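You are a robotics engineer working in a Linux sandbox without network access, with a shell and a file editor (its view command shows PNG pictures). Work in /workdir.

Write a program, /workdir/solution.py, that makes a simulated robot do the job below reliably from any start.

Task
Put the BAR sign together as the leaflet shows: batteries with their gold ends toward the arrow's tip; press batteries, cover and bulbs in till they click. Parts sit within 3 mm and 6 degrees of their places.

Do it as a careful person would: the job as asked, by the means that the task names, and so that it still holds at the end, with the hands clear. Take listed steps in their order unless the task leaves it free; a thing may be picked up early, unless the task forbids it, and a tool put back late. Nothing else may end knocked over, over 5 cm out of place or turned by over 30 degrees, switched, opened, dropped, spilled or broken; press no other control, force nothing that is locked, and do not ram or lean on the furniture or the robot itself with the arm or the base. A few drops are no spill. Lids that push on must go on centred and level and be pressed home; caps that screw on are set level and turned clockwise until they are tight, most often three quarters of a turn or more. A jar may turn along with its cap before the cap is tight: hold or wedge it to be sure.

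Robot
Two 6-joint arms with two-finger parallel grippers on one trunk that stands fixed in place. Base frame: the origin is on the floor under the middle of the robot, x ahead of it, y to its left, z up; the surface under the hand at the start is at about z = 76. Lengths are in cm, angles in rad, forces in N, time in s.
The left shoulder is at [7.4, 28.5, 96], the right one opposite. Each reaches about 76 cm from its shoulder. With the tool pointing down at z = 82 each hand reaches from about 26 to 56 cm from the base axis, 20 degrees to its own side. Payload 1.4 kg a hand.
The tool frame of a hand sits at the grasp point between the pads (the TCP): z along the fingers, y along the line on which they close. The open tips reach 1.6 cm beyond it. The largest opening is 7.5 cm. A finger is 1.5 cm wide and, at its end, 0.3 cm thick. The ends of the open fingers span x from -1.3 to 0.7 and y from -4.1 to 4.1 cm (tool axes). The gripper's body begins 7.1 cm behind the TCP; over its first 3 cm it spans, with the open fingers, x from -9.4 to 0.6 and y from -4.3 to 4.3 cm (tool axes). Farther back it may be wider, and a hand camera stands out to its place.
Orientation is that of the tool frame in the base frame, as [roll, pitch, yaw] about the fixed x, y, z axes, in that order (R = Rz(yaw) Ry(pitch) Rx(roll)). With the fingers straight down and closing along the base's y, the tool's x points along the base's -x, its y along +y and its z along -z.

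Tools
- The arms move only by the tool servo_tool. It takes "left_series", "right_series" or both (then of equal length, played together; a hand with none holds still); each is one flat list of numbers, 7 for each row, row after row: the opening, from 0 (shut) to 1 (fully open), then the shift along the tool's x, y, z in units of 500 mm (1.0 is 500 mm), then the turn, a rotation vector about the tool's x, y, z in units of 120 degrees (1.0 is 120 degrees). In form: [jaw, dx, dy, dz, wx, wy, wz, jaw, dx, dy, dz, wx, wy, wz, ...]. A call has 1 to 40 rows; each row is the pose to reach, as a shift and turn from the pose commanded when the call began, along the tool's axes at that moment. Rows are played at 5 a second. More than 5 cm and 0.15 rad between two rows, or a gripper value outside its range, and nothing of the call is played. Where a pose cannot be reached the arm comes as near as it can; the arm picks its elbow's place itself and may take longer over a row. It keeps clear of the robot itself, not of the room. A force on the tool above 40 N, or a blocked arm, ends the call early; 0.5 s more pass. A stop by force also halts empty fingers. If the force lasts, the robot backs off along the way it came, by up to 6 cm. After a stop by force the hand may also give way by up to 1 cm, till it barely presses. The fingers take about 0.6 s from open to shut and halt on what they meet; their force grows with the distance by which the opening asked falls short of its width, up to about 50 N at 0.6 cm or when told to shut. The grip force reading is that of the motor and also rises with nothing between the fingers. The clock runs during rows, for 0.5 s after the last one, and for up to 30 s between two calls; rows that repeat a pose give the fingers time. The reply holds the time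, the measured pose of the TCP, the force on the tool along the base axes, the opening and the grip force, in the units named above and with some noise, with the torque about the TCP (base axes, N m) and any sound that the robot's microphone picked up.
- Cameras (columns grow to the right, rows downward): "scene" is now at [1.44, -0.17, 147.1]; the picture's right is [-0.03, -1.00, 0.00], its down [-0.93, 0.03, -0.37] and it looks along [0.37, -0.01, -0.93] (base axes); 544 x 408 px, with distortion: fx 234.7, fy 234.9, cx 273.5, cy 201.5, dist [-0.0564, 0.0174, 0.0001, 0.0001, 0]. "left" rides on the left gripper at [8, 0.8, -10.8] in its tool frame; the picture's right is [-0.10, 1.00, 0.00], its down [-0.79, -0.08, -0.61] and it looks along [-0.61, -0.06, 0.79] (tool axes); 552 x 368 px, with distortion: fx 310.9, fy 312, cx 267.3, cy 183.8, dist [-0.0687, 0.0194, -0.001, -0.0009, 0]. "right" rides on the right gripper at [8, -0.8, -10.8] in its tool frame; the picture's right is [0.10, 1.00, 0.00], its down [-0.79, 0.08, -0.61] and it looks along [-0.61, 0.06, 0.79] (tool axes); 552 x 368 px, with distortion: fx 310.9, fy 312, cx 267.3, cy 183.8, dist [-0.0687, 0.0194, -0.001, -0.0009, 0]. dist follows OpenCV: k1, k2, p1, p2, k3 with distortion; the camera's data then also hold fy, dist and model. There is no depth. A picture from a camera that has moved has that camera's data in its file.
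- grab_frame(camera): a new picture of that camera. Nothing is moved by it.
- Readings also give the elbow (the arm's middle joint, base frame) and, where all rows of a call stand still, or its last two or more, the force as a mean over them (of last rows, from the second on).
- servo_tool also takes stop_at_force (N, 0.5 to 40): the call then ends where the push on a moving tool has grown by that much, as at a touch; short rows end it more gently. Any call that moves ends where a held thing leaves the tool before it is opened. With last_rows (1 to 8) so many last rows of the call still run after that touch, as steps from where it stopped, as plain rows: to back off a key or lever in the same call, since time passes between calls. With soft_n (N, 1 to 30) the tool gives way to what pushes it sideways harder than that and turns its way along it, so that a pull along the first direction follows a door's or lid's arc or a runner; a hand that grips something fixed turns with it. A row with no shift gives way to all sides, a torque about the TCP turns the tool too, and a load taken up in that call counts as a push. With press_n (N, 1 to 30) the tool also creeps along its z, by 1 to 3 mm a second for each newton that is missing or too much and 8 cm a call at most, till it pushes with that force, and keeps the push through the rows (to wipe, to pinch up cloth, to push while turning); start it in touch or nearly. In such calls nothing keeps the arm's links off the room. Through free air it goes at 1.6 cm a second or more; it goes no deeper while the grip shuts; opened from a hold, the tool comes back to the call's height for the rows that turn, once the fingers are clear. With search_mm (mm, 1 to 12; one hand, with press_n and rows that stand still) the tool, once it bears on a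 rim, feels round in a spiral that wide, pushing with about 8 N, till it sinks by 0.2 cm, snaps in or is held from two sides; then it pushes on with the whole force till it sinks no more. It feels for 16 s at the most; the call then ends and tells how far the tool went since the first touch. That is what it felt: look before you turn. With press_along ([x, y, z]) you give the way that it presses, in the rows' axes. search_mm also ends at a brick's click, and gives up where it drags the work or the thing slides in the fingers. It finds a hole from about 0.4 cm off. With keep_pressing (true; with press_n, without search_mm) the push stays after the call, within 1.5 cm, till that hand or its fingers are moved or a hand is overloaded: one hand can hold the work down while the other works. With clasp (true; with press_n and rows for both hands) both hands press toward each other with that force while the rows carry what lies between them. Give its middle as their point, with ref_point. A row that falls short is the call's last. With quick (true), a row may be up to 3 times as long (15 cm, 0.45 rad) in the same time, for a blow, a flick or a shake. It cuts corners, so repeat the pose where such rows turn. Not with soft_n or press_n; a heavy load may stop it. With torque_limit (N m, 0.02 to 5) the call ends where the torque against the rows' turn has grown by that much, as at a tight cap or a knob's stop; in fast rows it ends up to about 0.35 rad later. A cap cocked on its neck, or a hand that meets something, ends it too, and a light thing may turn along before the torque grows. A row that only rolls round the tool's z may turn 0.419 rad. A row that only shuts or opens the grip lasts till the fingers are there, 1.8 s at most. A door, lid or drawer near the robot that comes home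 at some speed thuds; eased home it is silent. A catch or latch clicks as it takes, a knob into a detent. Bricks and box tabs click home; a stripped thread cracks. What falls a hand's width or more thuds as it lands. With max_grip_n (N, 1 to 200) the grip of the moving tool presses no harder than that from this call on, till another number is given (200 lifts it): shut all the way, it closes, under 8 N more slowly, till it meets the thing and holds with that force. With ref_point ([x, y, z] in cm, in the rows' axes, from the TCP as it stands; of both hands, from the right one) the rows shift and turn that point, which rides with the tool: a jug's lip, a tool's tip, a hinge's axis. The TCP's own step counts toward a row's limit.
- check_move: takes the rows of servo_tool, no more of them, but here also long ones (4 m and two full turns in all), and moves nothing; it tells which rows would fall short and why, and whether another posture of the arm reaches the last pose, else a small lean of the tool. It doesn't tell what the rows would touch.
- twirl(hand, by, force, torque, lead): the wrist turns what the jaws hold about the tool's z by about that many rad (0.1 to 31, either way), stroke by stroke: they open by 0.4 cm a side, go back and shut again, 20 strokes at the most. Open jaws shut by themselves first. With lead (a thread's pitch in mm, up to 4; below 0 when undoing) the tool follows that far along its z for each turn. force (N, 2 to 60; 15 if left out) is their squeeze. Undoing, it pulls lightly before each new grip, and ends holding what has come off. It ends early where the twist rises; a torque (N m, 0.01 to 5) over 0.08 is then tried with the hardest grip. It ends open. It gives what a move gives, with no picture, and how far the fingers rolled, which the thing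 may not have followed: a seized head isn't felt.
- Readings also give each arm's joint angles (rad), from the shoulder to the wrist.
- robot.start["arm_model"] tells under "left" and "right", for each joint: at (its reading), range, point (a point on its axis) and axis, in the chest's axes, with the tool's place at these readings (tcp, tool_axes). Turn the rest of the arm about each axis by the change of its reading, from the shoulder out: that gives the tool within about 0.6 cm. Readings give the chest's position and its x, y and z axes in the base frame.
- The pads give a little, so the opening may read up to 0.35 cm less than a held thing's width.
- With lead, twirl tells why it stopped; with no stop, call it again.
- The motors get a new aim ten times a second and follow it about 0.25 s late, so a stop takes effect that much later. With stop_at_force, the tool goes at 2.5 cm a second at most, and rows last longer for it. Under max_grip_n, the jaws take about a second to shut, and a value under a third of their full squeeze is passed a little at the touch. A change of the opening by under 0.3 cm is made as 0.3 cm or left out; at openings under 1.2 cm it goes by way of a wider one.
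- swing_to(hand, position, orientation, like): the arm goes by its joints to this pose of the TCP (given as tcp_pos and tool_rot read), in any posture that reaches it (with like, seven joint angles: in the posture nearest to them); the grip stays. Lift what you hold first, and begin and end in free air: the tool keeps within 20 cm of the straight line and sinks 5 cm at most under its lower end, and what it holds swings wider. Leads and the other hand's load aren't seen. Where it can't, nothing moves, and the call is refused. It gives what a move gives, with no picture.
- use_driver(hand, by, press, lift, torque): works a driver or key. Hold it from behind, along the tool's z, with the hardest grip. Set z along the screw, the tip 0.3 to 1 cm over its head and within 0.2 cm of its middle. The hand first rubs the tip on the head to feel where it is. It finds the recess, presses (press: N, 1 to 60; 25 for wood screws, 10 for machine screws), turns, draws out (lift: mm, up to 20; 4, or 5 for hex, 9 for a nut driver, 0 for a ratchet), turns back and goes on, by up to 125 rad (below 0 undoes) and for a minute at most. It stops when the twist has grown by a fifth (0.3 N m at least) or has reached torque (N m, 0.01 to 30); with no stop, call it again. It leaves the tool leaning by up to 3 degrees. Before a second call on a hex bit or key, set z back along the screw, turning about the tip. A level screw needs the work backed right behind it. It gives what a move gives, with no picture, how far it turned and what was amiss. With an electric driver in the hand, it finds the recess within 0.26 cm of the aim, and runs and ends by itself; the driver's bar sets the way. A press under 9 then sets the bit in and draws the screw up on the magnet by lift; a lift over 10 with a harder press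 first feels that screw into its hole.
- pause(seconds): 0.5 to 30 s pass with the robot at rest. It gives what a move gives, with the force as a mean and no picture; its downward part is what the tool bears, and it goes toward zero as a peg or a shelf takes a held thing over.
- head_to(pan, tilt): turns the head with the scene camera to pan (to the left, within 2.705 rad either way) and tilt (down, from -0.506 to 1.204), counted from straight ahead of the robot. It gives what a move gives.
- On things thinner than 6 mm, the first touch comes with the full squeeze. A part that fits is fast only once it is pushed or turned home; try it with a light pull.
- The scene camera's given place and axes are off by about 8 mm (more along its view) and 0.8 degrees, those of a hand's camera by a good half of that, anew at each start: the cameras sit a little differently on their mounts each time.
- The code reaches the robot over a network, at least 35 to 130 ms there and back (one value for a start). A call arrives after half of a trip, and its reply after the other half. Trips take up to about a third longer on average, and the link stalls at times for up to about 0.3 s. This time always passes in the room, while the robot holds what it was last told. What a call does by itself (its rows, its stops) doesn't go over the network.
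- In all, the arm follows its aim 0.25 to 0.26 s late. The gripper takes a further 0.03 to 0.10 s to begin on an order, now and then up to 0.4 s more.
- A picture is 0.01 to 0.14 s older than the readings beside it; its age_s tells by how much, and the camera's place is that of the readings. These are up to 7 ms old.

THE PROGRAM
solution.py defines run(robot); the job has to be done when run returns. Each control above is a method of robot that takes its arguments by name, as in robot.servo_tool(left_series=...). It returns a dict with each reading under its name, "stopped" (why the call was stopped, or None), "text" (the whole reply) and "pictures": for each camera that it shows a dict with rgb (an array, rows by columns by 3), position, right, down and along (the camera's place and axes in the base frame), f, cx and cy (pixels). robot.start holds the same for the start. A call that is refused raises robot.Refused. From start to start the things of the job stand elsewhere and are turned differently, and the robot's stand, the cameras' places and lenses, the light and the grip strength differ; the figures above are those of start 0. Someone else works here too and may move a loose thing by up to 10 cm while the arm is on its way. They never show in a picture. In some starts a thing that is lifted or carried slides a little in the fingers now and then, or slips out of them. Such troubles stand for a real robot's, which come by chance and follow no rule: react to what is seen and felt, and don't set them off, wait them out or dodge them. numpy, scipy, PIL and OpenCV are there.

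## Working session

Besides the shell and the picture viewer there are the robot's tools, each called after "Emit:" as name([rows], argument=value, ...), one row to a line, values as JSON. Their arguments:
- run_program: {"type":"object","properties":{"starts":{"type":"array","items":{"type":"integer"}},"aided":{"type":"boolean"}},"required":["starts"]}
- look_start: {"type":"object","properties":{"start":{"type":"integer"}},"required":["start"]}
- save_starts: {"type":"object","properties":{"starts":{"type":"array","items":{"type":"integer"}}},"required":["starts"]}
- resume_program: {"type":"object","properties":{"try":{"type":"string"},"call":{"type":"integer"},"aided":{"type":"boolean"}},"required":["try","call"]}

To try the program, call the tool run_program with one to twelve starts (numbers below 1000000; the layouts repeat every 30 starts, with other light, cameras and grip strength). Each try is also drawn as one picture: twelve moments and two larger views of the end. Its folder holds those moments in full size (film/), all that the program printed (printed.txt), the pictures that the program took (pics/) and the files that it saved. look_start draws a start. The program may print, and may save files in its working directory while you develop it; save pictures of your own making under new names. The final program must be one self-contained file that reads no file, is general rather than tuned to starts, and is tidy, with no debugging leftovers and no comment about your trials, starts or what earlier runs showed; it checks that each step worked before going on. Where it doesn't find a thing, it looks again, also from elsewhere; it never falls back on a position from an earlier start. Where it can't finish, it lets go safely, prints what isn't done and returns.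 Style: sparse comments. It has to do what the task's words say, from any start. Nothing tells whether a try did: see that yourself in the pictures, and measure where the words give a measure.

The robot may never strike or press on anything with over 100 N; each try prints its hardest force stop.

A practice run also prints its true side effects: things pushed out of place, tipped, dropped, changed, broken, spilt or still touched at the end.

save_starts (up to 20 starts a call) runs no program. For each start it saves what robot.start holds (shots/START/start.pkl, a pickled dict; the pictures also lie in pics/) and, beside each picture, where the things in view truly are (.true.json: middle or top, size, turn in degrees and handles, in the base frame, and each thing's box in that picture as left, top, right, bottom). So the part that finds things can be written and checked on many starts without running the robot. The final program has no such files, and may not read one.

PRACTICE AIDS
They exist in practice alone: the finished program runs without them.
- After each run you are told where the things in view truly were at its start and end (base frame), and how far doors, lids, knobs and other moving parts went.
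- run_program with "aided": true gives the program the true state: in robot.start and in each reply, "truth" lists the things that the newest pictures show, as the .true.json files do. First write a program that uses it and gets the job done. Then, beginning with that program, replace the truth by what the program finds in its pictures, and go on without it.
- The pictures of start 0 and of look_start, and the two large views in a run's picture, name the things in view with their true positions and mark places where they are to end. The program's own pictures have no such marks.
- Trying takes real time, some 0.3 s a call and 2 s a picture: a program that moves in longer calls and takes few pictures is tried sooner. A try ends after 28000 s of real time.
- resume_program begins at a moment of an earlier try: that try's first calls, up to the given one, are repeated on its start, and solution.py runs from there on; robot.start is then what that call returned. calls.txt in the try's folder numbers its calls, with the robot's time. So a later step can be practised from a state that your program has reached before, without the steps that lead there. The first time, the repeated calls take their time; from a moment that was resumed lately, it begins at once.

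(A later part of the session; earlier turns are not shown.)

```bash
cd /workdir && ls -la . src runs && cat build.sh && cat src/a_geometry.py src/b_pictures.py
```

```text
.:
total 144
drwxr-xr-x  8 agent agent  4096 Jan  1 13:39 .
drwxr-xr-x 22 root  root   4096 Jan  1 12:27 ..
-rw-r--r--  1 agent agent  1482 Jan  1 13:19 ba.pkl
-rw-r--r--  1 agent agent  6232 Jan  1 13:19 ba.py
-rw-r--r--  1 agent agent   893 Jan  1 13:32 bl.py
-rwxr-xr-x  1 agent agent    76 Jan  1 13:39 build.sh
-rw-r--r--  1 agent agent  1198 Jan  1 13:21 cal.py
-rw-r--r--  1 agent agent   971 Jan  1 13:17 cam.py
-rw-r--r--  1 agent agent  1861 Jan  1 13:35 col.py
-rw-r--r--  1 agent agent  4108 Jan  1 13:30 fba.py
-rw-r--r--  1 agent agent  1775 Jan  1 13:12 kin.py
-rw-r--r--  1 agent agent 23908 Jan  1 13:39 lib.py
drwxr-xr-x  2 agent agent  4096 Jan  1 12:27 pics
drwxr-xr-x  8 agent agent  4096 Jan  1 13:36 runs
drwxr-xr-x 22 agent agent  4096 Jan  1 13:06 shots
-rw-r--r--  1 agent agent 23908 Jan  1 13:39 solution.py
drwxr-xr-x  2 agent agent  4096 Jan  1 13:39 src
drwxr-xr-x  3 agent agent  4096 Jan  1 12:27 start0
-rw-r--r--  1 agent agent  1440 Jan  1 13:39 t1.py
-rw-r--r--  1 agent agent   759 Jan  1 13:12 tools.py
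drwxr-xr-x  2 agent agent  4096 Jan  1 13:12 v
-rw-r--r--  1 agent agent  1036 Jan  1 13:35 x.py
-rw-r--r--  1 agent agent  2831 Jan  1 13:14 xlib.py

runs:
total 32
drwxr-xr-x 8 agent agent 4096 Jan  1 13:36 .
drwxr-xr-x 8 agent agent 4096 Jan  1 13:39 ..
drwxr-xr-x 3 agent agent 4096 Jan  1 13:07 002_start1
drwxr-xr-x 4 agent agent 4096 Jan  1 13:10 003_start0
drwxr-xr-x 4 agent agent 4096 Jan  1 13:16 004_start0
drwxr-xr-x 4 agent agent 4096 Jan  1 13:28 005_start0
drwxr-xr-x 4 agent agent 4096 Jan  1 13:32 006_start0
drwxr-xr-x 4 agent agent 4096 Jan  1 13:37 007_start1

src:
total 36
drwxr-xr-x 2 agent agent  4096 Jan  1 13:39 .
drwxr-xr-x 8 agent agent  4096 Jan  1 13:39 ..
-rw-r--r-- 1 agent agent  2462 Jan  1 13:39 a_geometry.py
-rw-r--r-- 1 agent agent  7983 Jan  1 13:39 b_pictures.py
-rw-r--r-- 1 agent agent  3308 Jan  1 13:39 c_kit.py
-rw-r--r-- 1 agent agent 10155 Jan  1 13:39 d_arm.py
#!/bin/sh
cd /workdir; cat src/*.py > lib.py; cat lib.py "$@" > solution.py
"""Assembles the BAR sign: batteries, cover, letter tiles, white bulbs, yellow bulbs.

Lengths are in cm. Poses are 4x4 matrices; a small motion is a rotation vector followed by a shift.
"""
import itertools

import cv2
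import numpy as np
from scipy.spatial.transform import Rotation

X, Y, Z = np.eye(3)
DOWN = np.diag([-1.0, 1.0, -1.0])
DEG = np.pi / 180


class Trouble(Exception):
    """A step did not work."""


# ---------------------------------------------------------------- geometry

def rot(w):
    return cv2.Rodrigues(np.asarray(w, float))[0]


def rotvec(R):
    return Rotation.from_matrix(R).as_rotvec()


def pose(p=(0, 0, 0), R=np.eye(3)):
    T = np.eye(4)
    T[:3, :3], T[:3, 3] = R, p
    return T


def level(p, yaw=0.0):
    return pose(p, rot(Z * yaw))


def motion(d):
    return pose(d[3:], rot(d[:3]))


def between(A, B):
    D = inv(A) @ B
    return np.r_[rotvec(D[:3, :3]), D[:3, 3]]


def inv(T):
    return np.linalg.inv(T)


def apply(T, P):
    return np.asarray(P, float) @ T[:3, :3].T + T[:3, 3]


def shifted(T, d):
    return pose(d) @ T


def norm(v):
    return np.linalg.norm(v, axis=-1)


def unit(v):
    return v / np.maximum(norm(v), 1e-9)[..., None]


def heading(v):
    return np.arctan2(v[1], v[0])


def slant(T):
    return np.arccos(np.clip(T[2, 2], -1, 1))


def corners(half):
    return np.array(list(itertools.product((-1, 1), repeat=3))) * half


def block(low, high):
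    """A box, as (pose, half sizes)."""
    return pose(np.add(low, high) / 2), np.subtract(high, low) / 2


def carried(T, boxes):
    return [(T @ B, half) for B, half in boxes]


def clearance(P, boxes):
    """Signed distance from each point to the nearest box."""
    best = np.full(P.shape[:-1], 99.0)
    for B, half in boxes:
        d = np.abs((P - B[:3, 3]) @ B[:3, :3]) - half
        best = np.minimum(best, norm(np.maximum(d, 0)) + np.minimum(d.max(-1), 0))
    return best


def hidden(eye, P, boxes, margin=0.1):
    """Which points lie behind a box, seen from eye. A box does not hide its own surface."""
    out = np.zeros(len(P), bool)
    for B, half in boxes:
        e, Q = (eye - B[:3, 3]) @ B[:3, :3], (P - B[:3, 3]) @ B[:3, :3]
        ray = Q - e + 1e-9
        a, b = (-half - margin - e) / ray, (half + margin - e) / ray
        enter, leave = np.minimum(a, b).max(1), np.maximum(a, b).min(1)
        out |= (enter < leave) & (enter < 1) & (leave > 0) & (np.abs(Q) > half + margin).any(1)
    return out


# ---------------------------------------------------------------- pictures

# Ranges of log(red/green), log(blue/green) and of the brightest channel.
COLOURS = {
    'red': ((0.54, 3), (-0.25, 0.3), (25, 300)),
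    'blue': ((-1.2, -0.05), (0.22, 3), (30, 300)),
    'teal': ((-3, -0.42), (-0.1, 0.16), (35, 300)),
    'yellow': ((-0.02, 0.42), (-3, -0.62), (50, 300)),
    'gold': ((-0.04, 0.27), (-1.2, -0.22), (50, 300)),
    'white': ((-0.13, 0.14), (-0.2, 0.1), (135, 300)),
    'cream': ((-0.13, 0.15), (-0.26, 0.08), (110, 300)),
    'black': ((-0.14, 0.17), (-0.14, 0.15), (-50, 125)),
}
# Channel weights whose sum rises outward across each kind of edge on the sign.
CONTRASTS = {'bright': (0, -0.5, -0.5), 'on red': (1, -0.3, -0.3), 'hole': (0.5, 0.5, 0.5)}


class Picture:
    def __init__(self, data):
        self.rgb = cv2.GaussianBlur(np.asarray(data['rgb'], np.float32), (0, 0), 0.7)
        self.focal = np.array([data['f'], data.get('fy', data['f'])])
        self.centre = np.array([data['cx'], data['cy']])
        self.dist = np.array(data.get('dist', np.zeros(5)), float)
        axes = np.array([data['right'], data['down'], data['along']], float).T
        self.place = pose(data['position'], rot(rotvec(axes)))
        self.free = np.ones(self.rgb.shape[:2], np.float32)
        self.maps = {}

    def project(self, P):
        """Pixels of points given in the camera's frame."""
        x, y = np.moveaxis(P[..., :2] / np.maximum(P[..., 2:], 0.05), -1, 0).clip(-2, 2)
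        k1, k2, p1, p2 = self.dist[:4]
        r2 = x * x + y * y
        scale = 1 + k1 * r2 + k2 * r2 * r2
        u = x * scale + 2 * p1 * x * y + p2 * (r2 + 2 * x * x)
        v = y * scale + 2 * p2 * x * y + p1 * (r2 + 2 * y * y)
        return np.stack([u, v], -1) * self.focal + self.centre

    def pixels(self, P):
        return self.project(apply(inv(self.place), P))

    def cover(self, P):
        """Leaves the outline of these camera-frame points out of all searches."""
        hull = cv2.convexHull(np.round(self.project(P)).astype(np.int32))
        cv2.fillConvexPoly(self.free, hull, 0)
        cv2.polylines(self.free, [hull], True, 0, 3)

    def colour(self, name):
        """How well each pixel matches a colour, from 0 to 1."""
        if name not in self.maps:
            r, g, b = np.moveaxis(np.log(self.rgb + 10), -1, 0)
            match = 1
            for value, (low, high), soft in zip((r - g, b - g, self.rgb.max(2)), COLOURS[name], (0.08, 0.08, 30)):
                match = match * np.clip(0.5 + np.minimum(value - low, high - value) / soft, 0, 1)
            self.maps[name] = match.astype(np.float32)
        return self.maps[name]


def sample(image, uv, how=cv2.INTER_LINEAR):
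    flat = np.asarray(uv, np.float32).reshape(-1, uv.shape[-2], 2)
    return cv2.remap(image, flat, None, how).reshape(uv.shape[:-1] + image.shape[2:])


# An edge is (kind, points, tangents, outward directions).

def line(kind, a, b, out, spacing=0.6):
    a, b = np.array(a, float), np.array(b, float)
    n = max(1, round(norm(b - a) / spacing))
    return kind, a + np.outer((np.arange(n) + 0.5) / n, b - a), np.tile(unit(b - a), (n, 1)), np.tile(out, (n, 1))


def arc(kind, centre, axis, middle, radius, span=1.3, n=8):
    angles = np.linspace(-span, span, n)[:, None]
    out = np.cos(angles) * middle + np.sin(angles) * np.cross(axis, middle)
    return kind, centre + radius * out, np.cross(axis, out), out


def loop(kind, points, sign=1, spacing=0.6):
    points = np.array(points, float)
    return [line(kind, a, b, sign * unit(np.cross(b - a, Z)), spacing) for a, b in zip(points, np.roll(points, -1, 0))]


def rectangle(u, half_u, half_v, z):
    return [(u - half_u, -half_v, z), (u + half_u, -half_v, z), (u + half_u, half_v, z), (u - half_u, half_v, z)]


def edge_strength(pic, kind, uv):
    """Edge strength along rows of pixels that run outward in half-pixel steps, less four steps at each end."""
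    rgb = sample(pic.rgb, uv, cv2.INTER_CUBIC)
    if kind == 'ridge':
        level_ = rgb[..., 1:].mean(-1)
        sides = np.stack([level_[:, 8:], level_[:, :-8]])
        return level_[:, 4:-4] - (sides.max(0) + sides.mean(0)) / 2
    rise = rgb[:, 5:-3] - rgb[:, 3:-5]
    if kind in CONTRASTS:
        return rise @ np.array(CONTRASTS[kind])
    if kind == 'finger':
        return norm(rise) * (rise.max(-1) > 0)
    if kind == 'crease':
        return norm(rise)
    match = sample(pic.colour(kind), uv)
    return norm(rise), 0.1 + match[:, :-8] * (1 - 0.8 * match[:, 8:])


def find_edges(pic, T, edges, reach, boxes):
    """Looks for each edge point along its normal. T is the model's pose in the camera's frame."""
    kinds = np.concatenate([[e[0]] * len(e[1]) for e in edges])
    P, along, out = (np.vstack([e[i] for e in edges]) for i in (1, 2, 3))
    uv = pic.project(apply(T, P))
    normal = unit((pic.project(apply(T, P + 0.01 * along)) - uv)[:, ::-1] * (-1, 1))
    normal *= np.sign(((pic.project(apply(T, P + 0.01 * out)) - uv) * normal).sum(1))[:, None]
    seen = sample(pic.free, uv[:, None] + np.array([-2, 0, 2])[:, None] * normal[:, None]).min(1) > 0.99
    seen &= (apply(T, P)[:, 2] > 3) & ~hidden(inv(T)[:3, 3], P, boxes)
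    kinds, P, uv, normal = kinds[seen], P[seen], uv[seen], normal[seen]
    steps = np.arange(-reach - 2, reach + 2.01, 0.5)
    offset, found = np.zeros(len(P)), np.zeros(len(P), bool)
    for kind in set(kinds):
        mine = kinds == kind
        track = uv[mine, None] + steps[:, None] * normal[mine, None]
        strength, weight = edge_strength(pic, kind, track), 1
        if kind in COLOURS:
            strength, weight = strength
        free = sample(pic.free, track)
        score = np.maximum(strength, 0) ** 0.7 * weight * np.exp(-0.7 * (steps[4:-4] / reach) ** 2)
        score *= free[:, 8:] * free[:, :-8]
        peak = (strength[:, 1:-1] >= strength[:, 2:]) & (strength[:, 1:-1] >= strength[:, :-2])
        score = score[:, 1:-1] * peak
        i, rows = score.argmax(1), np.arange(mine.sum())
        a, b, c = (strength[rows, i + k] for k in range(3))
        offset[mine] = steps[i + 5] + 0.25 * (a - c) / np.minimum(a - 2 * b + c, -1e-6)
        found[mine] = score[rows, i] > 1.2
    return P[found], (uv + offset[:, None] * normal)[found], normal[found], len(P)


class Fit:
    """Aligns a model's edges with a picture.

    guess is the model's pose in the world, edges a function of the eye in the model's frame, and
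    spread tells how far the guess may be off, as a motion of the frame pivot (given in the world).
    """

    def __init__(self, pic, guess, edges, spread, reaches, boxes=(), pivot=None, start=None):
        pivot = guess if pivot is None else pivot
        before, after = inv(pic.place) @ pivot, inv(pivot) @ guess
        prior = np.diag(1 / np.square(spread))
        d = np.zeros(6) if start is None else between(pivot, start @ inv(after))
        self.info, self.count, self.share = np.zeros((6, 6)), 0, 0.0
        for reach in reaches:
            T = before @ motion(d) @ after
            P, uv, normal, seen = find_edges(pic, T, edges(inv(T)[:3, 3]), reach, carried(inv(pic.place @ T), boxes))
            if len(P) < 6:
                self.count, self.share = 0, 0.0
                break

            def miss(d):
                return ((pic.project(apply(before @ motion(d) @ after, P)) - uv) * normal).sum(1)

            noise = max(0.35, reach / 5)
            for _ in range(4):
                r = miss(d)
                J = np.array([miss(d + e) - r for e in np.eye(6) * 1e-5]).T / 1e-5
                weighted = J.T / (noise ** 2 + r ** 2) / 3
                self.info = weighted @ J
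                d = d - np.linalg.solve(self.info + prior, weighted @ r + prior @ d)
            self.count = int((np.abs(miss(d)) < 0.8).sum())
            self.share = self.count / seen
        self.motion, self.pose = d, pivot @ motion(d) @ after
        self.spread = np.sqrt(np.diag(np.linalg.inv(self.info + prior)))
```

```bash
cd /workdir && cat src/c_kit.py src/d_arm.py tools.py t1.py
```

```text
# ---------------------------------------------------------------- the kit
# The sign's frame: x toward the arrow's tip, y toward the letters' tops, z up from the board.

FACE, RIM, FRAME_TOP, SOCKET_TOP, HOLDER_TOP = 1.9, 2.69, 2.456, 3.135, 3.28
OUTLINE = [(-17.6, -7.08), (7.7, -7.08), (7.7, -11.02), (18.12, 0), (7.7, 11.02), (7.7, 7.08), (-17.6, 7.08)]
FRAMES = {'B': -5.8, 'A': -0.41, 'R': 4.99}
SOCKETS = {'white': [(0, 5), (10.2, 0), (0, -5)], 'yellow': [(9.6, 6), (-8.5, 5), (15, 0), (9.6, -6), (-8.5, -5)]}
HOLDER = -13.27
BOARD_HEIGHT = 1.2


def sign_edges(eye):
    edges = loop('ridge', [(u, v, RIM) for u, v in OUTLINE])
    edges += loop('bright', rectangle(FRAMES['A'], 8.04, 3.14, FRAME_TOP))
    for u in FRAMES.values():
        edges += loop('bright', rectangle(u, 2.235, 2.736, FRAME_TOP), -1)
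    for u, v in sum(SOCKETS.values(), []):
        near = unit(np.array([eye[0] - u, eye[1] - v, 0]))
        edges += [arc('on red', np.array([u, v, FACE]), Z, near, 0.966),
                  arc('on red', np.array([u, v, SOCKET_TOP]), Z, -near, 0.966),
                  arc('hole', np.array([u, v, SOCKET_TOP]), Z, -near, 0.62, n=6)]
    for s in (-1, 1):
        z = FACE if s * eye[1] > 2.59 else 2.06
        edges.append(line('on red', (HOLDER - 2.5, s * 2.59, z), (HOLDER + 2.5, s * 2.59, z), s * Y))
        z = FACE if s * (eye[0] - HOLDER) > 2.96 else HOLDER_TOP
        edges.append(line('on red', (HOLDER + s * 2.96, -2.5, z), (HOLDER + s * 2.96, 2.5, z), s * X))
    return edges


def sign_fittings():
    boxes = [block((u - 0.9, v - 0.9, FACE), (u + 0.9, v + 0.9, SOCKET_TOP)) for u, v in sum(SOCKETS.values(), [])]
    for u in (HOLDER - 2.76, HOLDER + 2.76):
        boxes.append(block((u - 0.2, -2.6, FACE), (u + 0.2, 2.6, HOLDER_TOP)))
    for a, b in zip(np.array(OUTLINE), np.roll(OUTLINE, -1, 0)):
        boxes.append((level(np.r_[(a + b) / 2, RIM / 2], heading(b - a)), np.array([norm(b - a) / 2, 0.08, RIM / 2])))
    return boxes


# ---------------------------------------------------------------- the hand (tool frame)

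FINGER_Z = np.array([-4.5, -3.5, -2.5, -1.5, -0.5, 0.5, 1.5])
FINGER_FRONT = [0.72, 0.74, 0.71, 0.83, 0.65, 0.73, 0.70]
FINGER_BACK = [-4.6, -3.93, -3.3, -2.67, -2.07, -1.35, -0.4]
FINGER_THICK = [2.07, 1.63, 1.26, 0.70, 0.64, 0.40, 0.24]
TIP = 1.6
FULL = 7.5


def finger_edges(width):
    edges = []
    for s in (-1, 1):
        outer = np.c_[FINGER_FRONT, s * (width / 2 + np.array(FINGER_THICK)), FINGER_Z]
        inner = np.c_[FINGER_BACK, np.full(7, s * width / 2), FINGER_Z][1:]
        edges += [line('finger', a, b, s * Y, 0.25) for a, b in zip(outer, outer[1:])]
        edges += [line('finger', a, b, -s * Y, 0.35) for a, b in zip(inner, inner[1:])]
    return edges


def hand_outlines(width):
    """Convex pieces that cover the hand in its own camera's picture."""
    pieces = [np.array(list(itertools.product((-4, 0.8), (-7, 7), (-8, -6))), float)]
    sections = [(TIP, -0.32, 0.26), (0.5, -1.35, 0.44), (-1.4, -2.65, 0.8), (-4.5, -4.7, 2.15), (-6.3, -6.5, 2.9)]
    for s, pair in itertools.product((-1, 1), zip(sections, sections[1:])):
        pieces.append(np.array([(x, s * (width / 2 + t), z) for z, back, thick in pair
                                for x in (back, 0.76) for t in (0, thick)]))
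    return pieces


# ---------------------------------------------------------------- arms

JOINTS = [0, 1, 3, 4, 5, 6]
# Learnt for each arm: six joint offsets, the sag of three joints, the base's shift, the first joint's play.
ERROR_SPREAD = np.array([0.04] * 6 + [0.012] * 3 + [1.5] * 3 + [0.002])
PLAY = np.array([0.0022, 0.0005, 0.0005, 0.0005, 0.001, 0.0005])


class Arm:
    def __init__(self, robot, side):
        self.robot, self.side = robot, side
        start, model = robot.start, robot.start['arm_model'][side]
        chest = pose(start['chest position'], rot(rotvec(np.array(start['chest axes']).T)))
        self.zero, self.limits = np.array(model['at'])[JOINTS], np.array(model['range'])[JOINTS]
        self.points = apply(chest, np.array(model['point'])[JOINTS])
        self.axes = unit(np.array(model['axis'])[JOINTS] @ chest[:3, :3].T)
        self.tool_at_zero = chest @ pose(model['tcp'], rot(rotvec(np.array(model['tool_axes']).T)))
        self.base = self.points[0]
        self.outward = np.sign(self.base[1])
        self.errors, self.sightings = np.zeros(len(ERROR_SPREAD)), []
        self.local = np.eye(4)
        self.way = np.zeros(6)
        self.trail = np.outer([1, -1], [0.003, 0.007, 0.003, 0.006, 0.005, 0.004])
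        self.heard = ''
        self.note(start)
        self.command, self.aim, self.astray = self.read, self.q, False
        self.opening = self.width
        self.mount = inv(self.read) @ Picture(start['pictures'][side]).place

    def note(self, reply):
        turn = Rotation.from_euler('xyz', reply[self.side + '_tool_rot']).as_matrix()
        self.read = pose(reply[self.side + '_tcp_pos'], turn)
        self.q = self.inverse(self.read[None], np.array(reply[self.side + '_joint angles'])[JOINTS], False)[0][0]
        self.width = reply[self.side + '_width']
        self.force = np.array(reply[self.side + '_contact_force'])

    def chain(self, q):
        """Tool poses, joint points and joint axes for rows of joint angles."""
        T, points, axes = np.tile(np.eye(4), (len(q), 1, 1)), [], []
        for point, axis, angle in zip(self.points, self.axes, (q - self.zero).T):
            points.append(T[:, :3, :3] @ point + T[:, :3, 3])
            axes.append(T[:, :3, :3] @ axis)
            link = np.tile(np.eye(4), (len(q), 1, 1))
            link[:, :3, :3] = Rotation.from_rotvec(np.outer(angle, axis)).as_matrix()
            link[:, :3, 3] = point - link[:, :3, :3] @ point
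            T = T @ link
        return T @ self.tool_at_zero, np.stack(points, 1), np.stack(axes, 1)

    def true_chain(self, q, errors):
        T, points, axes = self.chain(q)
        true = q + errors[:6]
        levers = np.cross(axes[:, 1:4], T[:, None, :3, 3] - points[:, 1:4])[..., 2]
        true[:, 1:4] += errors[6:9] * levers / 40
        T, points, axes = self.chain(true)
        return pose(errors[9:12]) @ T, points + errors[9:12], axes

    def inverse(self, goals, q=None, true=True):
        """Joint angles for tool poses, and how far each set stays inside the joints' ranges."""
        if q is None:
            q = np.tile([0, 0.7, 1.3, 0.8, np.pi / 2, 0], (len(goals), 1))
            for joint, now, wanted in ((0, lambda T: T[:, :3, 3] - self.base, goals[:, :3, 3] - self.base),
                                       (5, lambda T: T[:, :3, 1], goals[:, :3, 1])):
                T, _, axes = self.chain(q)
                turn = np.arctan2(wanted[:, 1], wanted[:, 0]) - np.arctan2(now(T)[:, 1], now(T)[:, 0])
                q[:, joint] += turn * np.sign(axes[:, joint, 2])
        q = np.broadcast_to(q, (len(goals), 6)).copy()
        busy, miss = np.arange(len(goals)), np.ones(len(goals))
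        for _ in range(25):
            T, points, axes = self.true_chain(q[busy], self.errors) if true else self.chain(q[busy])
            turn = rotvec(goals[busy, :3, :3] @ T[:, :3, :3].transpose(0, 2, 1))
            e = np.c_[(goals[busy, :3, 3] - T[:, :3, 3]) / 30, turn]
            Jt = np.concatenate([np.cross(axes, T[:, None, :3, 3] - points) / 30, axes], 2)
            step = np.linalg.solve(Jt @ Jt.transpose(0, 2, 1) + 1e-5 * np.eye(6), Jt @ e[..., None])[..., 0]
            q[busy] += step / np.maximum(1, np.abs(step).max(1) / 0.4)[:, None]
            miss[busy] = np.abs(e).max(1)
            busy = busy[miss[busy] > 5e-5]
            if not len(busy):
                break
        q[:, [0, 5]] = (q[:, [0, 5]] + np.pi) % (2 * np.pi) - np.pi
        margin = np.minimum(q - self.limits[:, 0], self.limits[:, 1] - q)
        return q, np.where(miss < 1e-3, margin.min(1), -1)

    def predicted(self, q, way, errors):
        play = PLAY + np.eye(6)[0] * errors[12]
        return self.true_chain(np.atleast_2d(q - play * way), errors)[0]

    @property
    def tool(self):
        """Where the tool truly is, as far as is known."""
        return self.local @ self.predicted(self.q, self.way, self.errors)[0]

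    def learn(self, tool, info):
        """Refits the arm's errors with one more sighting of the tool's true pose."""
        floor = np.diag(np.square([0.0015] * 3 + [0.05] * 3))
        weight = np.linalg.cholesky(np.linalg.inv(np.linalg.inv(info + 1e-3 * np.eye(6)) + floor)).T
        self.sightings.append((self.q, self.way, tool, weight))
        q, way, seen, weights = (np.array(column) for column in zip(*self.sightings))

        def miss(errors):
            D = inv(seen) @ self.predicted(q, way, errors)
            return (weights @ np.c_[rotvec(D[:, :3, :3]), D[:, :3, 3]][..., None])[..., 0]

        prior = np.diag(1 / ERROR_SPREAD ** 2)
        for _ in range(3):
            r = miss(self.errors)
            J = np.array([(miss(self.errors + e) - r).ravel() for e in np.eye(len(prior)) * 1e-5]).T / 1e-5
            weighted = J.T * np.repeat(1 / (1 + (r ** 2).sum(1) / 40), 6)
            self.errors = self.errors - np.linalg.solve(weighted @ J + prior, weighted @ r.ravel() + prior @ self.errors)

    def play(self, poses, opening=None, **options):
        """Sends commanded poses to the robot and tells whether all of them were played."""
        self.opening = self.opening if opening is None else float(np.clip(opening, 0, FULL))
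        for i in range(0, len(poses), 40):
            moves = [between(self.command, T) for T in poses[i:i + 40]]
            rows = [np.r_[self.opening / FULL, d[3:] / 50, d[:3] / (120 * DEG)] for d in moves]
            reply = self.robot.servo_tool(**{self.side + '_series': np.ravel(rows).tolist()}, **options)
            self.note(reply)
            self.reply = reply
            self.heard += reply['text']
            self.command = poses[i:i + 40][-1]
            if reply['stopped'] or 'press_n' in options or norm(self.read[:3, 3] - self.command[:3, 3]) > 2.5:
                self.command, self.aim, self.astray = self.read, self.q, True
                return False
        return True

    def follow(self, path, opening=None, pace=1.0, free=True, **options):
        """Moves through joint angles, leading each joint by as much as it is known to trail."""
        play = PLAY + np.eye(6)[0] * self.errors[12]
        last, way, aims = self.q - play * self.way, self.way, [self.aim]
        for q in path:
            way = np.where(np.abs(q - last) > 4e-4, np.sign(q - last), way)
            lead = np.where(way > 0, self.trail[1], self.trail[0]) * np.abs(way)
            aims.append(q + play * way - lead)
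            last = q
        rows = []
        for a, b in zip(aims, aims[1:]):
            T = self.chain(np.linspace(a, b, 9))[0]
            d = np.array([between(A, B) for A, B in zip(T, T[1:])])
            n = int(max(norm(d[:, 3:]).max() / 3.2, norm(d[:, :3]).max() / 0.11) * 8 / pace) + 1
            rows += list(self.chain(np.linspace(a, b, n + 1)[1:])[0])
        before = self.q
        done = self.play(rows + rows[-1:], opening, **options)
        self.way = way
        if done:
            self.aim = aims[-1]
            if free and not self.astray:
                moved = (self.q - before) * way > 0.012
                side = (way > 0).astype(int)[moved]
                self.trail[side, moved] += 0.25 * (np.clip(self.q - self.aim, -0.02, 0.02)[moved] - self.trail[side, moved])
        return done

    def straight(self, goal, opening=None, **options):
        """Moves the tool along a straight line."""
        start = self.tool
        d = between(start, goal)
        n = int(max(norm(d[3:]) / 2.5, norm(d[:3]) / 0.09)) + 1
        goals = np.array([inv(self.local) @ start @ motion(d * (i + 1) / n) for i in range(n)])
        path, margin = self.inverse(goals, self.q)
        if margin.min() < 0:
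            raise Trouble('a pose is out of reach')
        return self.follow(path, opening, **options)

    def grip(self, opening, **options):
        self.play([self.command] * 4, opening, **options)

    def regain(self):
        """After a stop the commanded pose is unknown; an absolute move in free air settles it again."""
        if self.astray:
            angles = Rotation.from_matrix(self.read[:3, :3]).as_euler('xyz')
            goal, q = self.read, self.q
            try:
                self.note(self.robot.swing_to(hand=self.side, position=goal[:3, 3].tolist(), orientation=angles.tolist(),
                                              like=np.insert(q, 2, 0).tolist()))
            except self.robot.Refused:
                return
            self.command, self.aim, self.astray = goal, q, False

    def picture(self, mask=True):
        pic = Picture(self.robot.grab_frame(camera=self.side)['pictures'][self.side])
        pic.place = self.tool @ self.mount
        for piece in hand_outlines(self.width) if mask else []:
            pic.cover(apply(inv(self.mount), piece))
        return pic

    def measure_mount(self):
        """Finds how the camera sits on the hand from the outlines of its open fingers."""
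        pic = self.picture(mask=False)
        fit = Fit(pic, self.tool, lambda eye: finger_edges(self.width), [0.004] * 3 + [0.4] * 3,
                  [24, 18, 12, 8, 5, 3, 2], pivot=pic.place)
        if fit.share > 0.7:
            self.mount = inv(fit.pose) @ pic.place
        return fit.share > 0.7


import cv2, numpy as np, sys
def sheet(files, out, cols=2, scale=1.0, flip=False, crop=None):
    ims=[]
    for f in files:
        im=cv2.imread(f) if isinstance(f,str) else f
        if crop: im=im[crop[1]:crop[3],crop[0]:crop[2]]
        if flip: im=im[::-1,::-1]
        im=cv2.resize(im,None,fx=scale,fy=scale,interpolation=cv2.INTER_CUBIC)
        if isinstance(f,str): cv2.putText(im,f.split('/')[-1][:-4],(4,14),0,0.5,(0,255,255),1)
        ims.append(im)
    h=max(i.shape[0] for i in ims); w=max(i.shape[1] for i in ims)
    ims=[cv2.copyMakeBorder(i,0,h-i.shape[0],0,w-i.shape[1],0) for i in ims]
    while len(ims)%cols: ims.append(np.zeros_like(ims[0]))
    cv2.imwrite(out,np.vstack([np.hstack(ims[i:i+cols]) for i in range(0,len(ims),cols)]))
from lib import *
import pickle, time
np.set_printoptions(precision=3,suppress=True,linewidth=200)
class Fake:
    def __init__(s,n): s.start=pickle.load(open(f'shots/{n}/start.pkl','rb'))
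    def grab_frame(s,camera): return {'pictures':{camera:s.pic}}
r=Fake(0); SIGN=level((56,15.1,77.2),-np.pi/2)
for side,run,tag in (('left','004',''),('right','005','cal')):
    a=Arm(r,side); r.pic=r.start['pictures'][side]; m0=a.mount; print(a.measure_mount(),between(m0,a.mount), a.mount[:3,3]-m0[:3,3])
    log=pickle.load(open(f'runs/{run}_start0/log.pkl','rb')); 
    for e in log:
        if e[0]=='move' and e[1]==side:
            q=a.q; a.note(e[4]); a.way=np.sign(a.q-q)
        if e[0]=='shot' and e[1]==side and e[2]==tag:
            r.pic=e[7]; pic=a.picture(); t=time.time()
            first=len(a.sightings)<1
            f=Fit(pic,SIGN,sign_edges,[.04]*3+[1.2]*3,[25,25,20,15,10,7,4,2,2] if first else [12,8,5,3,2],carried(SIGN,sign_fittings()),pivot=a.tool)
            tool=SIGN@inv(f.pose)@a.tool
            print(a.tool[:3,3].round(1),f.count,round(f.share,2),'miss',(tool[:3,3]-a.tool[:3,3]).round(2),(rotvec(tool[:3,:3]@a.tool[:3,:3].T)/DEG).round(2),'sd',f.spread[3:],round(time.time()-t,2))
            if f.share>.55 and f.count>60: a.learn(tool,f.info)
    print(a.errors)
    for q,w,T,W in a.sightings: P=a.predicted(q,w,a.errors)[0]; print('   ',(T[:3,3]-P[:3,3]).round(2),(rotvec(T[:3,:3]@P[:3,:3].T)/DEG).round(2))
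```

View /workdir/start0/pics/000_scene.png

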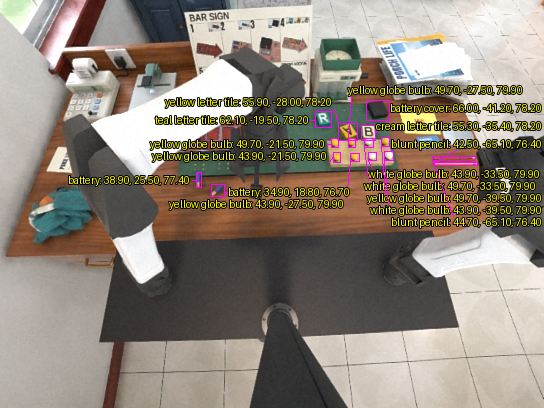

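```bash
cd /workdir && ls v shots/0 shots/0/pics runs/004_start0 runs/004_start0/pics && python3 -c "
import json
d=json.load(open('shots/0/pics/000_scene.true.json'))
print(json.dumps(d)[:5000])
"; cat xlib.py x.py
```

```text
runs/004_start0:
calls.txt
film
film.png
log.pkl
pics
printed.txt
solution.py

runs/004_start0/pics:
000_left.json
000_left.png
000_right.json
000_right.png
000_scene.json
000_scene.png
003_left.json
003_left.png
006_left.json
006_left.png
008_left.json
008_left.png
010_left.json
010_left.png
013_left.json
013_left.png
015_left.json
015_left.png
017_left.json
017_left.png
020_left.json
020_left.png
022_left.json
022_left.png
024_left.json
024_left.png
027_left.json
027_left.png
029_left.json
029_left.png
031_left.json
031_left.png
034_left.json
034_left.png
036_left.json
036_left.png
039_left.json
039_left.png
041_left.json
041_left.png
045_right.json
045_right.png
048_right.json
048_right.png
050_right.json
050_right.png
052_right.json
052_right.png
055_right.json
055_right.png

shots/0:
pics
start.pkl

shots/0/pics:
000_left.json
000_left.png
000_left.true.json
000_right.json
000_right.png
000_right.true.json
000_scene.json
000_scene.png
000_scene.true.json

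v:
a.png
b.png
{"time_s": 0.0, "things": [{"name": "cream letter tile", "centre": [55.3, -35.4, 78.2], "size": [4.4, 5.4, 2.1], "yaw": -96.0, "tilt": 0, "foot_top_z": [77.2, 79.3], "box": [361, 125, 375, 140]}, {"name": "yellow letter tile", "centre": [55.9, -28.0, 78.2], "size": [4.4, 5.4, 2.1], "yaw": 111.0, "tilt": 0, "foot_top_z": [77.2, 79.3], "box": [338, 123, 357, 140]}, {"name": "teal letter tile", "centre": [62.1, -19.5, 78.2], "size": [4.4, 5.4, 2.1], "yaw": -81.0, "tilt": 0, "foot_top_z": [77.2, 79.3], "box": [315, 111, 331, 127]}, {"name": "yellow globe bulb", "centre": [43.9, -21.5, 79.9], "size": [2.5, 2.5, 4.1], "yaw": -90.0, "tilt": 0, "foot_top_z": [77.9, 82.0], "box": [333, 152, 340, 162]}, {"name": "yellow globe bulb", "centre": [49.7, -21.5, 79.9], "size": [2.5, 2.5, 4.1], "yaw": -90.0, "tilt": 0, "foot_top_z": [77.9, 82.0], "box": [331, 138, 338, 147]}, {"name": "white globe bulb", "centre": [43.9, -33.5, 79.9], "size": [2.5, 2.5, 4.1], "yaw": -90.0, "tilt": 0, "foot_top_z": [77.9, 82.0], "box": [368, 152, 376, 160]}, {"name": "white globe bulb", "centre": [49.7, -33.5, 79.9], "size": [2.5, 2.5, 4.1], "yaw": -90.0, "tilt": 0, "foot_top_z": [77.9, 82.0], "box": [364, 138, 373, 147]}, {"name": "yellow globe bulb", "centre": [49.7, -27.5, 79.9], "size": [2.5, 2.5, 4.1], "yaw": -90.0, "tilt": 0, "foot_top_z": [77.9, 82.0], "box": [348, 138, 355, 147]}, {"name": "yellow globe bulb", "centre": [49.7, -39.5, 79.9], "size": [2.5, 2.5, 4.1], "yaw": -90.0, "tilt": 0, "foot_top_z": [77.9, 82.0], "box": [381, 137, 389, 146]}, {"name": "white globe bulb", "centre": [43.9, -39.5, 79.9], "size": [2.5, 2.5, 4.1], "yaw": -90.0, "tilt": 0, "foot_top_z": [77.9, 82.0], "box": [384, 151, 393, 160]}, {"name": "yellow globe bulb", "centre": [43.9, -27.5, 79.9], "size": [2.5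, 2.5, 4.1], "yaw": -90.0, "tilt": 0, "foot_top_z": [77.9, 82.0], "box": [350, 153, 359, 161]}, {"name": "battery", "centre": [34.9, 18.8, 76.7], "size": [5.0, 1.4, 1.4], "yaw": 135.0, "tilt": 0, "foot_top_z": [76.0, 77.4], "box": [211, 184, 224, 196]}, {"name": "battery", "centre": [38.9, 25.5, 77.4], "size": [5.0, 1.4, 1.4], "yaw": -179.0, "tilt": 19, "foot_top_z": [75.9, 78.9], "box": [196, 172, 201, 187]}, {"name": "battery cover", "centre": [66.0, -41.2, 78.2], "size": [6.7, 5.9, 2.1], "yaw": 9.0, "tilt": 0, "foot_top_z": [77.2, 79.3], "box": [366, 100, 389, 120]}, {"name": "blunt pencil", "centre": [42.5, -65.1, 76.4], "size": [17.8, 0.7, 0.7], "yaw": -91.0, "tilt": 0, "foot_top_z": [76.0, 76.7], "box": [434, 162, 477, 165]}, {"name": "blunt pencil", "centre": [44.7, -65.1, 76.4], "size": [17.8, 0.7, 0.7], "yaw": -90.0, "tilt": 0, "foot_top_z": [76.0, 76.7], "box": [432, 156, 475, 160]}]}
class Arm:
    def __init__(s, robot, side, log):
        s.r, s.side, s.log = robot, side, log
        s.k = Kin(robot.start, side)
        s.read(robot.start)
        s.cp, s.cR = s.p.copy(), s.R.copy()
        s.jaw = s.width / 7.5
    def read(s, o):
        s.p = np.array(o[s.side + '_tcp_pos'], float); s.R = rpy(o[s.side + '_tool_rot'])
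        s.q = np.array(o[s.side + '_joint angles'])[s.k.use]; s.width = o[s.side + '_width']
        s.f = np.array(o[s.side + '_contact_force'])
    def play(s, poses, jaw=None, **kw):
        if jaw is not None: s.jaw = jaw
        for i in range(0, len(poses), 40):
            rows = []
            for p, R in poses[i:i + 40]:
                rows += [s.jaw] + list(s.cR.T @ (p - s.cp) / 50) + list(Rot.from_matrix(s.cR.T @ R).as_rotvec() / (2 * np.pi / 3))
            o = s.r.servo_tool(**{s.side + '_series': [float(x) for x in rows]}, **kw)
            s.read(o); s.cp, s.cR = p, R
            extra = [k + '=' + str(v) for k, v in o.items() if not k.startswith(('left', 'right', 'chest', 'head', 'text', 'truth', 'pictures'))]
            print(s.side, p.round(2), 'err', (s.p - p).round(2), np.degrees(Rot.from_matrix(s.R @ R.T).as_rotvec()).round(2), 'F', s.f, 'w', s.width, extra)
            if o['stopped'] or np.linalg.norm(s.p - p) > 3: s.cp, s.cR = s.p.copy(), s.R.copy()
        s.log.append(('move', s.side, s.cp, s.cR, {k: v for k, v in o.items() if k != 'pictures'}))
        return o
    def joint(s, p, R, jaw=None):
        p = np.array(p, float)
        q0, _ = s.k.ik(s.cp, s.cR, s.q); q1, m = s.k.ik(p, R, [q0[0], .8, 1.2, .8, 1.57, 0])
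        if m < 0.02: print('UNREACHABLE', p, m); return None
        n = 1
        while True:
            poses = [s.k.fk(q0 + (q1 - q0) * i / n) for i in range(n + 1)]
            if all(np.linalg.norm(a[0] - b[0]) < 3.5 and Rot.from_matrix(a[1].T @ b[1]).magnitude() < .12 for a, b in zip(poses, poses[1:])): break
            n += 1
        return s.play(poses[1:] + [poses[-1]], jaw)
    def line(s, p, R=None, step=2., jaw=None, hold=1, **kw):
        p = np.array(p, float); R = s.cR if R is None else R
        w = Rot.from_matrix(R @ s.cR.T).as_rotvec()
        n = int(max(np.linalg.norm(p - s.cp) / step, np.linalg.norm(w) / .1)) + 1
        return s.play([(s.cp + (p - s.cp) * i / n, rv(w * i / n) @ s.cR) for i in list(range(1, n + 1)) + [n] * hold], jaw, **kw)
    def shot(s, tag=''):
        o = s.r.grab_frame(camera=s.side)
        s.log.append(('shot', s.side, tag, s.p, s.R, s.q, s.width, o['pictures'][s.side], o.get('truth')))
        return o
    def radial(s, p, tilt, roll=0):
        a = np.arctan2(p[1] - s.k.pt[0][1], p[0] - s.k.pt[0][0])
        return Rz(a) @ Ry(-np.radians(tilt)) @ DOWN @ Rz(np.radians(roll))
def tool(yaw, tilt): return Rz(np.radians(yaw)) @ Ry(-np.radians(tilt)) @ DOWN
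def run(robot):
    log = []
    L, R = Arm(robot, 'left', log), Arm(robot, 'right', log)
    L.joint([56,14,86], tool(-15,28))
    q0, _ = L.k.ik(L.cp, L.cR, L.q)
    up = np.array([-.02,-.03,.03,.03,.02,.02])
    def come(q, n=4):
        L.play([L.k.fk(q + up * a) for a in [.5, 1, 1] + list(np.linspace(1, 0, n + 1)[1:]) + [0]])
    print('same'); 
    for i in range(6): come(q0)
    print('slow')
    for i in range(3): come(q0, 12)
    print('shift')
    p0, R0 = L.k.fk(q0)
    for i in range(10): come(L.k.ik(p0 + [.03 * i, 0, 0], R0, q0)[0])
    print('swing')
    for i in range(3):
        L.play([L.k.fk(q0 + up)] * 2)
        o = robot.swing_to(hand='left', position=[float(a) for a in p0], orientation=[float(a) for a in Rot.from_matrix(R0).as_euler('xyz')], like=[float(a) for a in np.insert(q0, 2, 0)])
        L.read(o); L.cp, L.cR = p0, R0; print(o['t'], L.p - p0, L.q - q0)
    come(q0)
    print('descend')
    for i in range(14): L.play([(p0 - [0, 0, .1 * i], R0)] * 2)
    pickle.dump(log, open('log.pkl', 'wb'))
```

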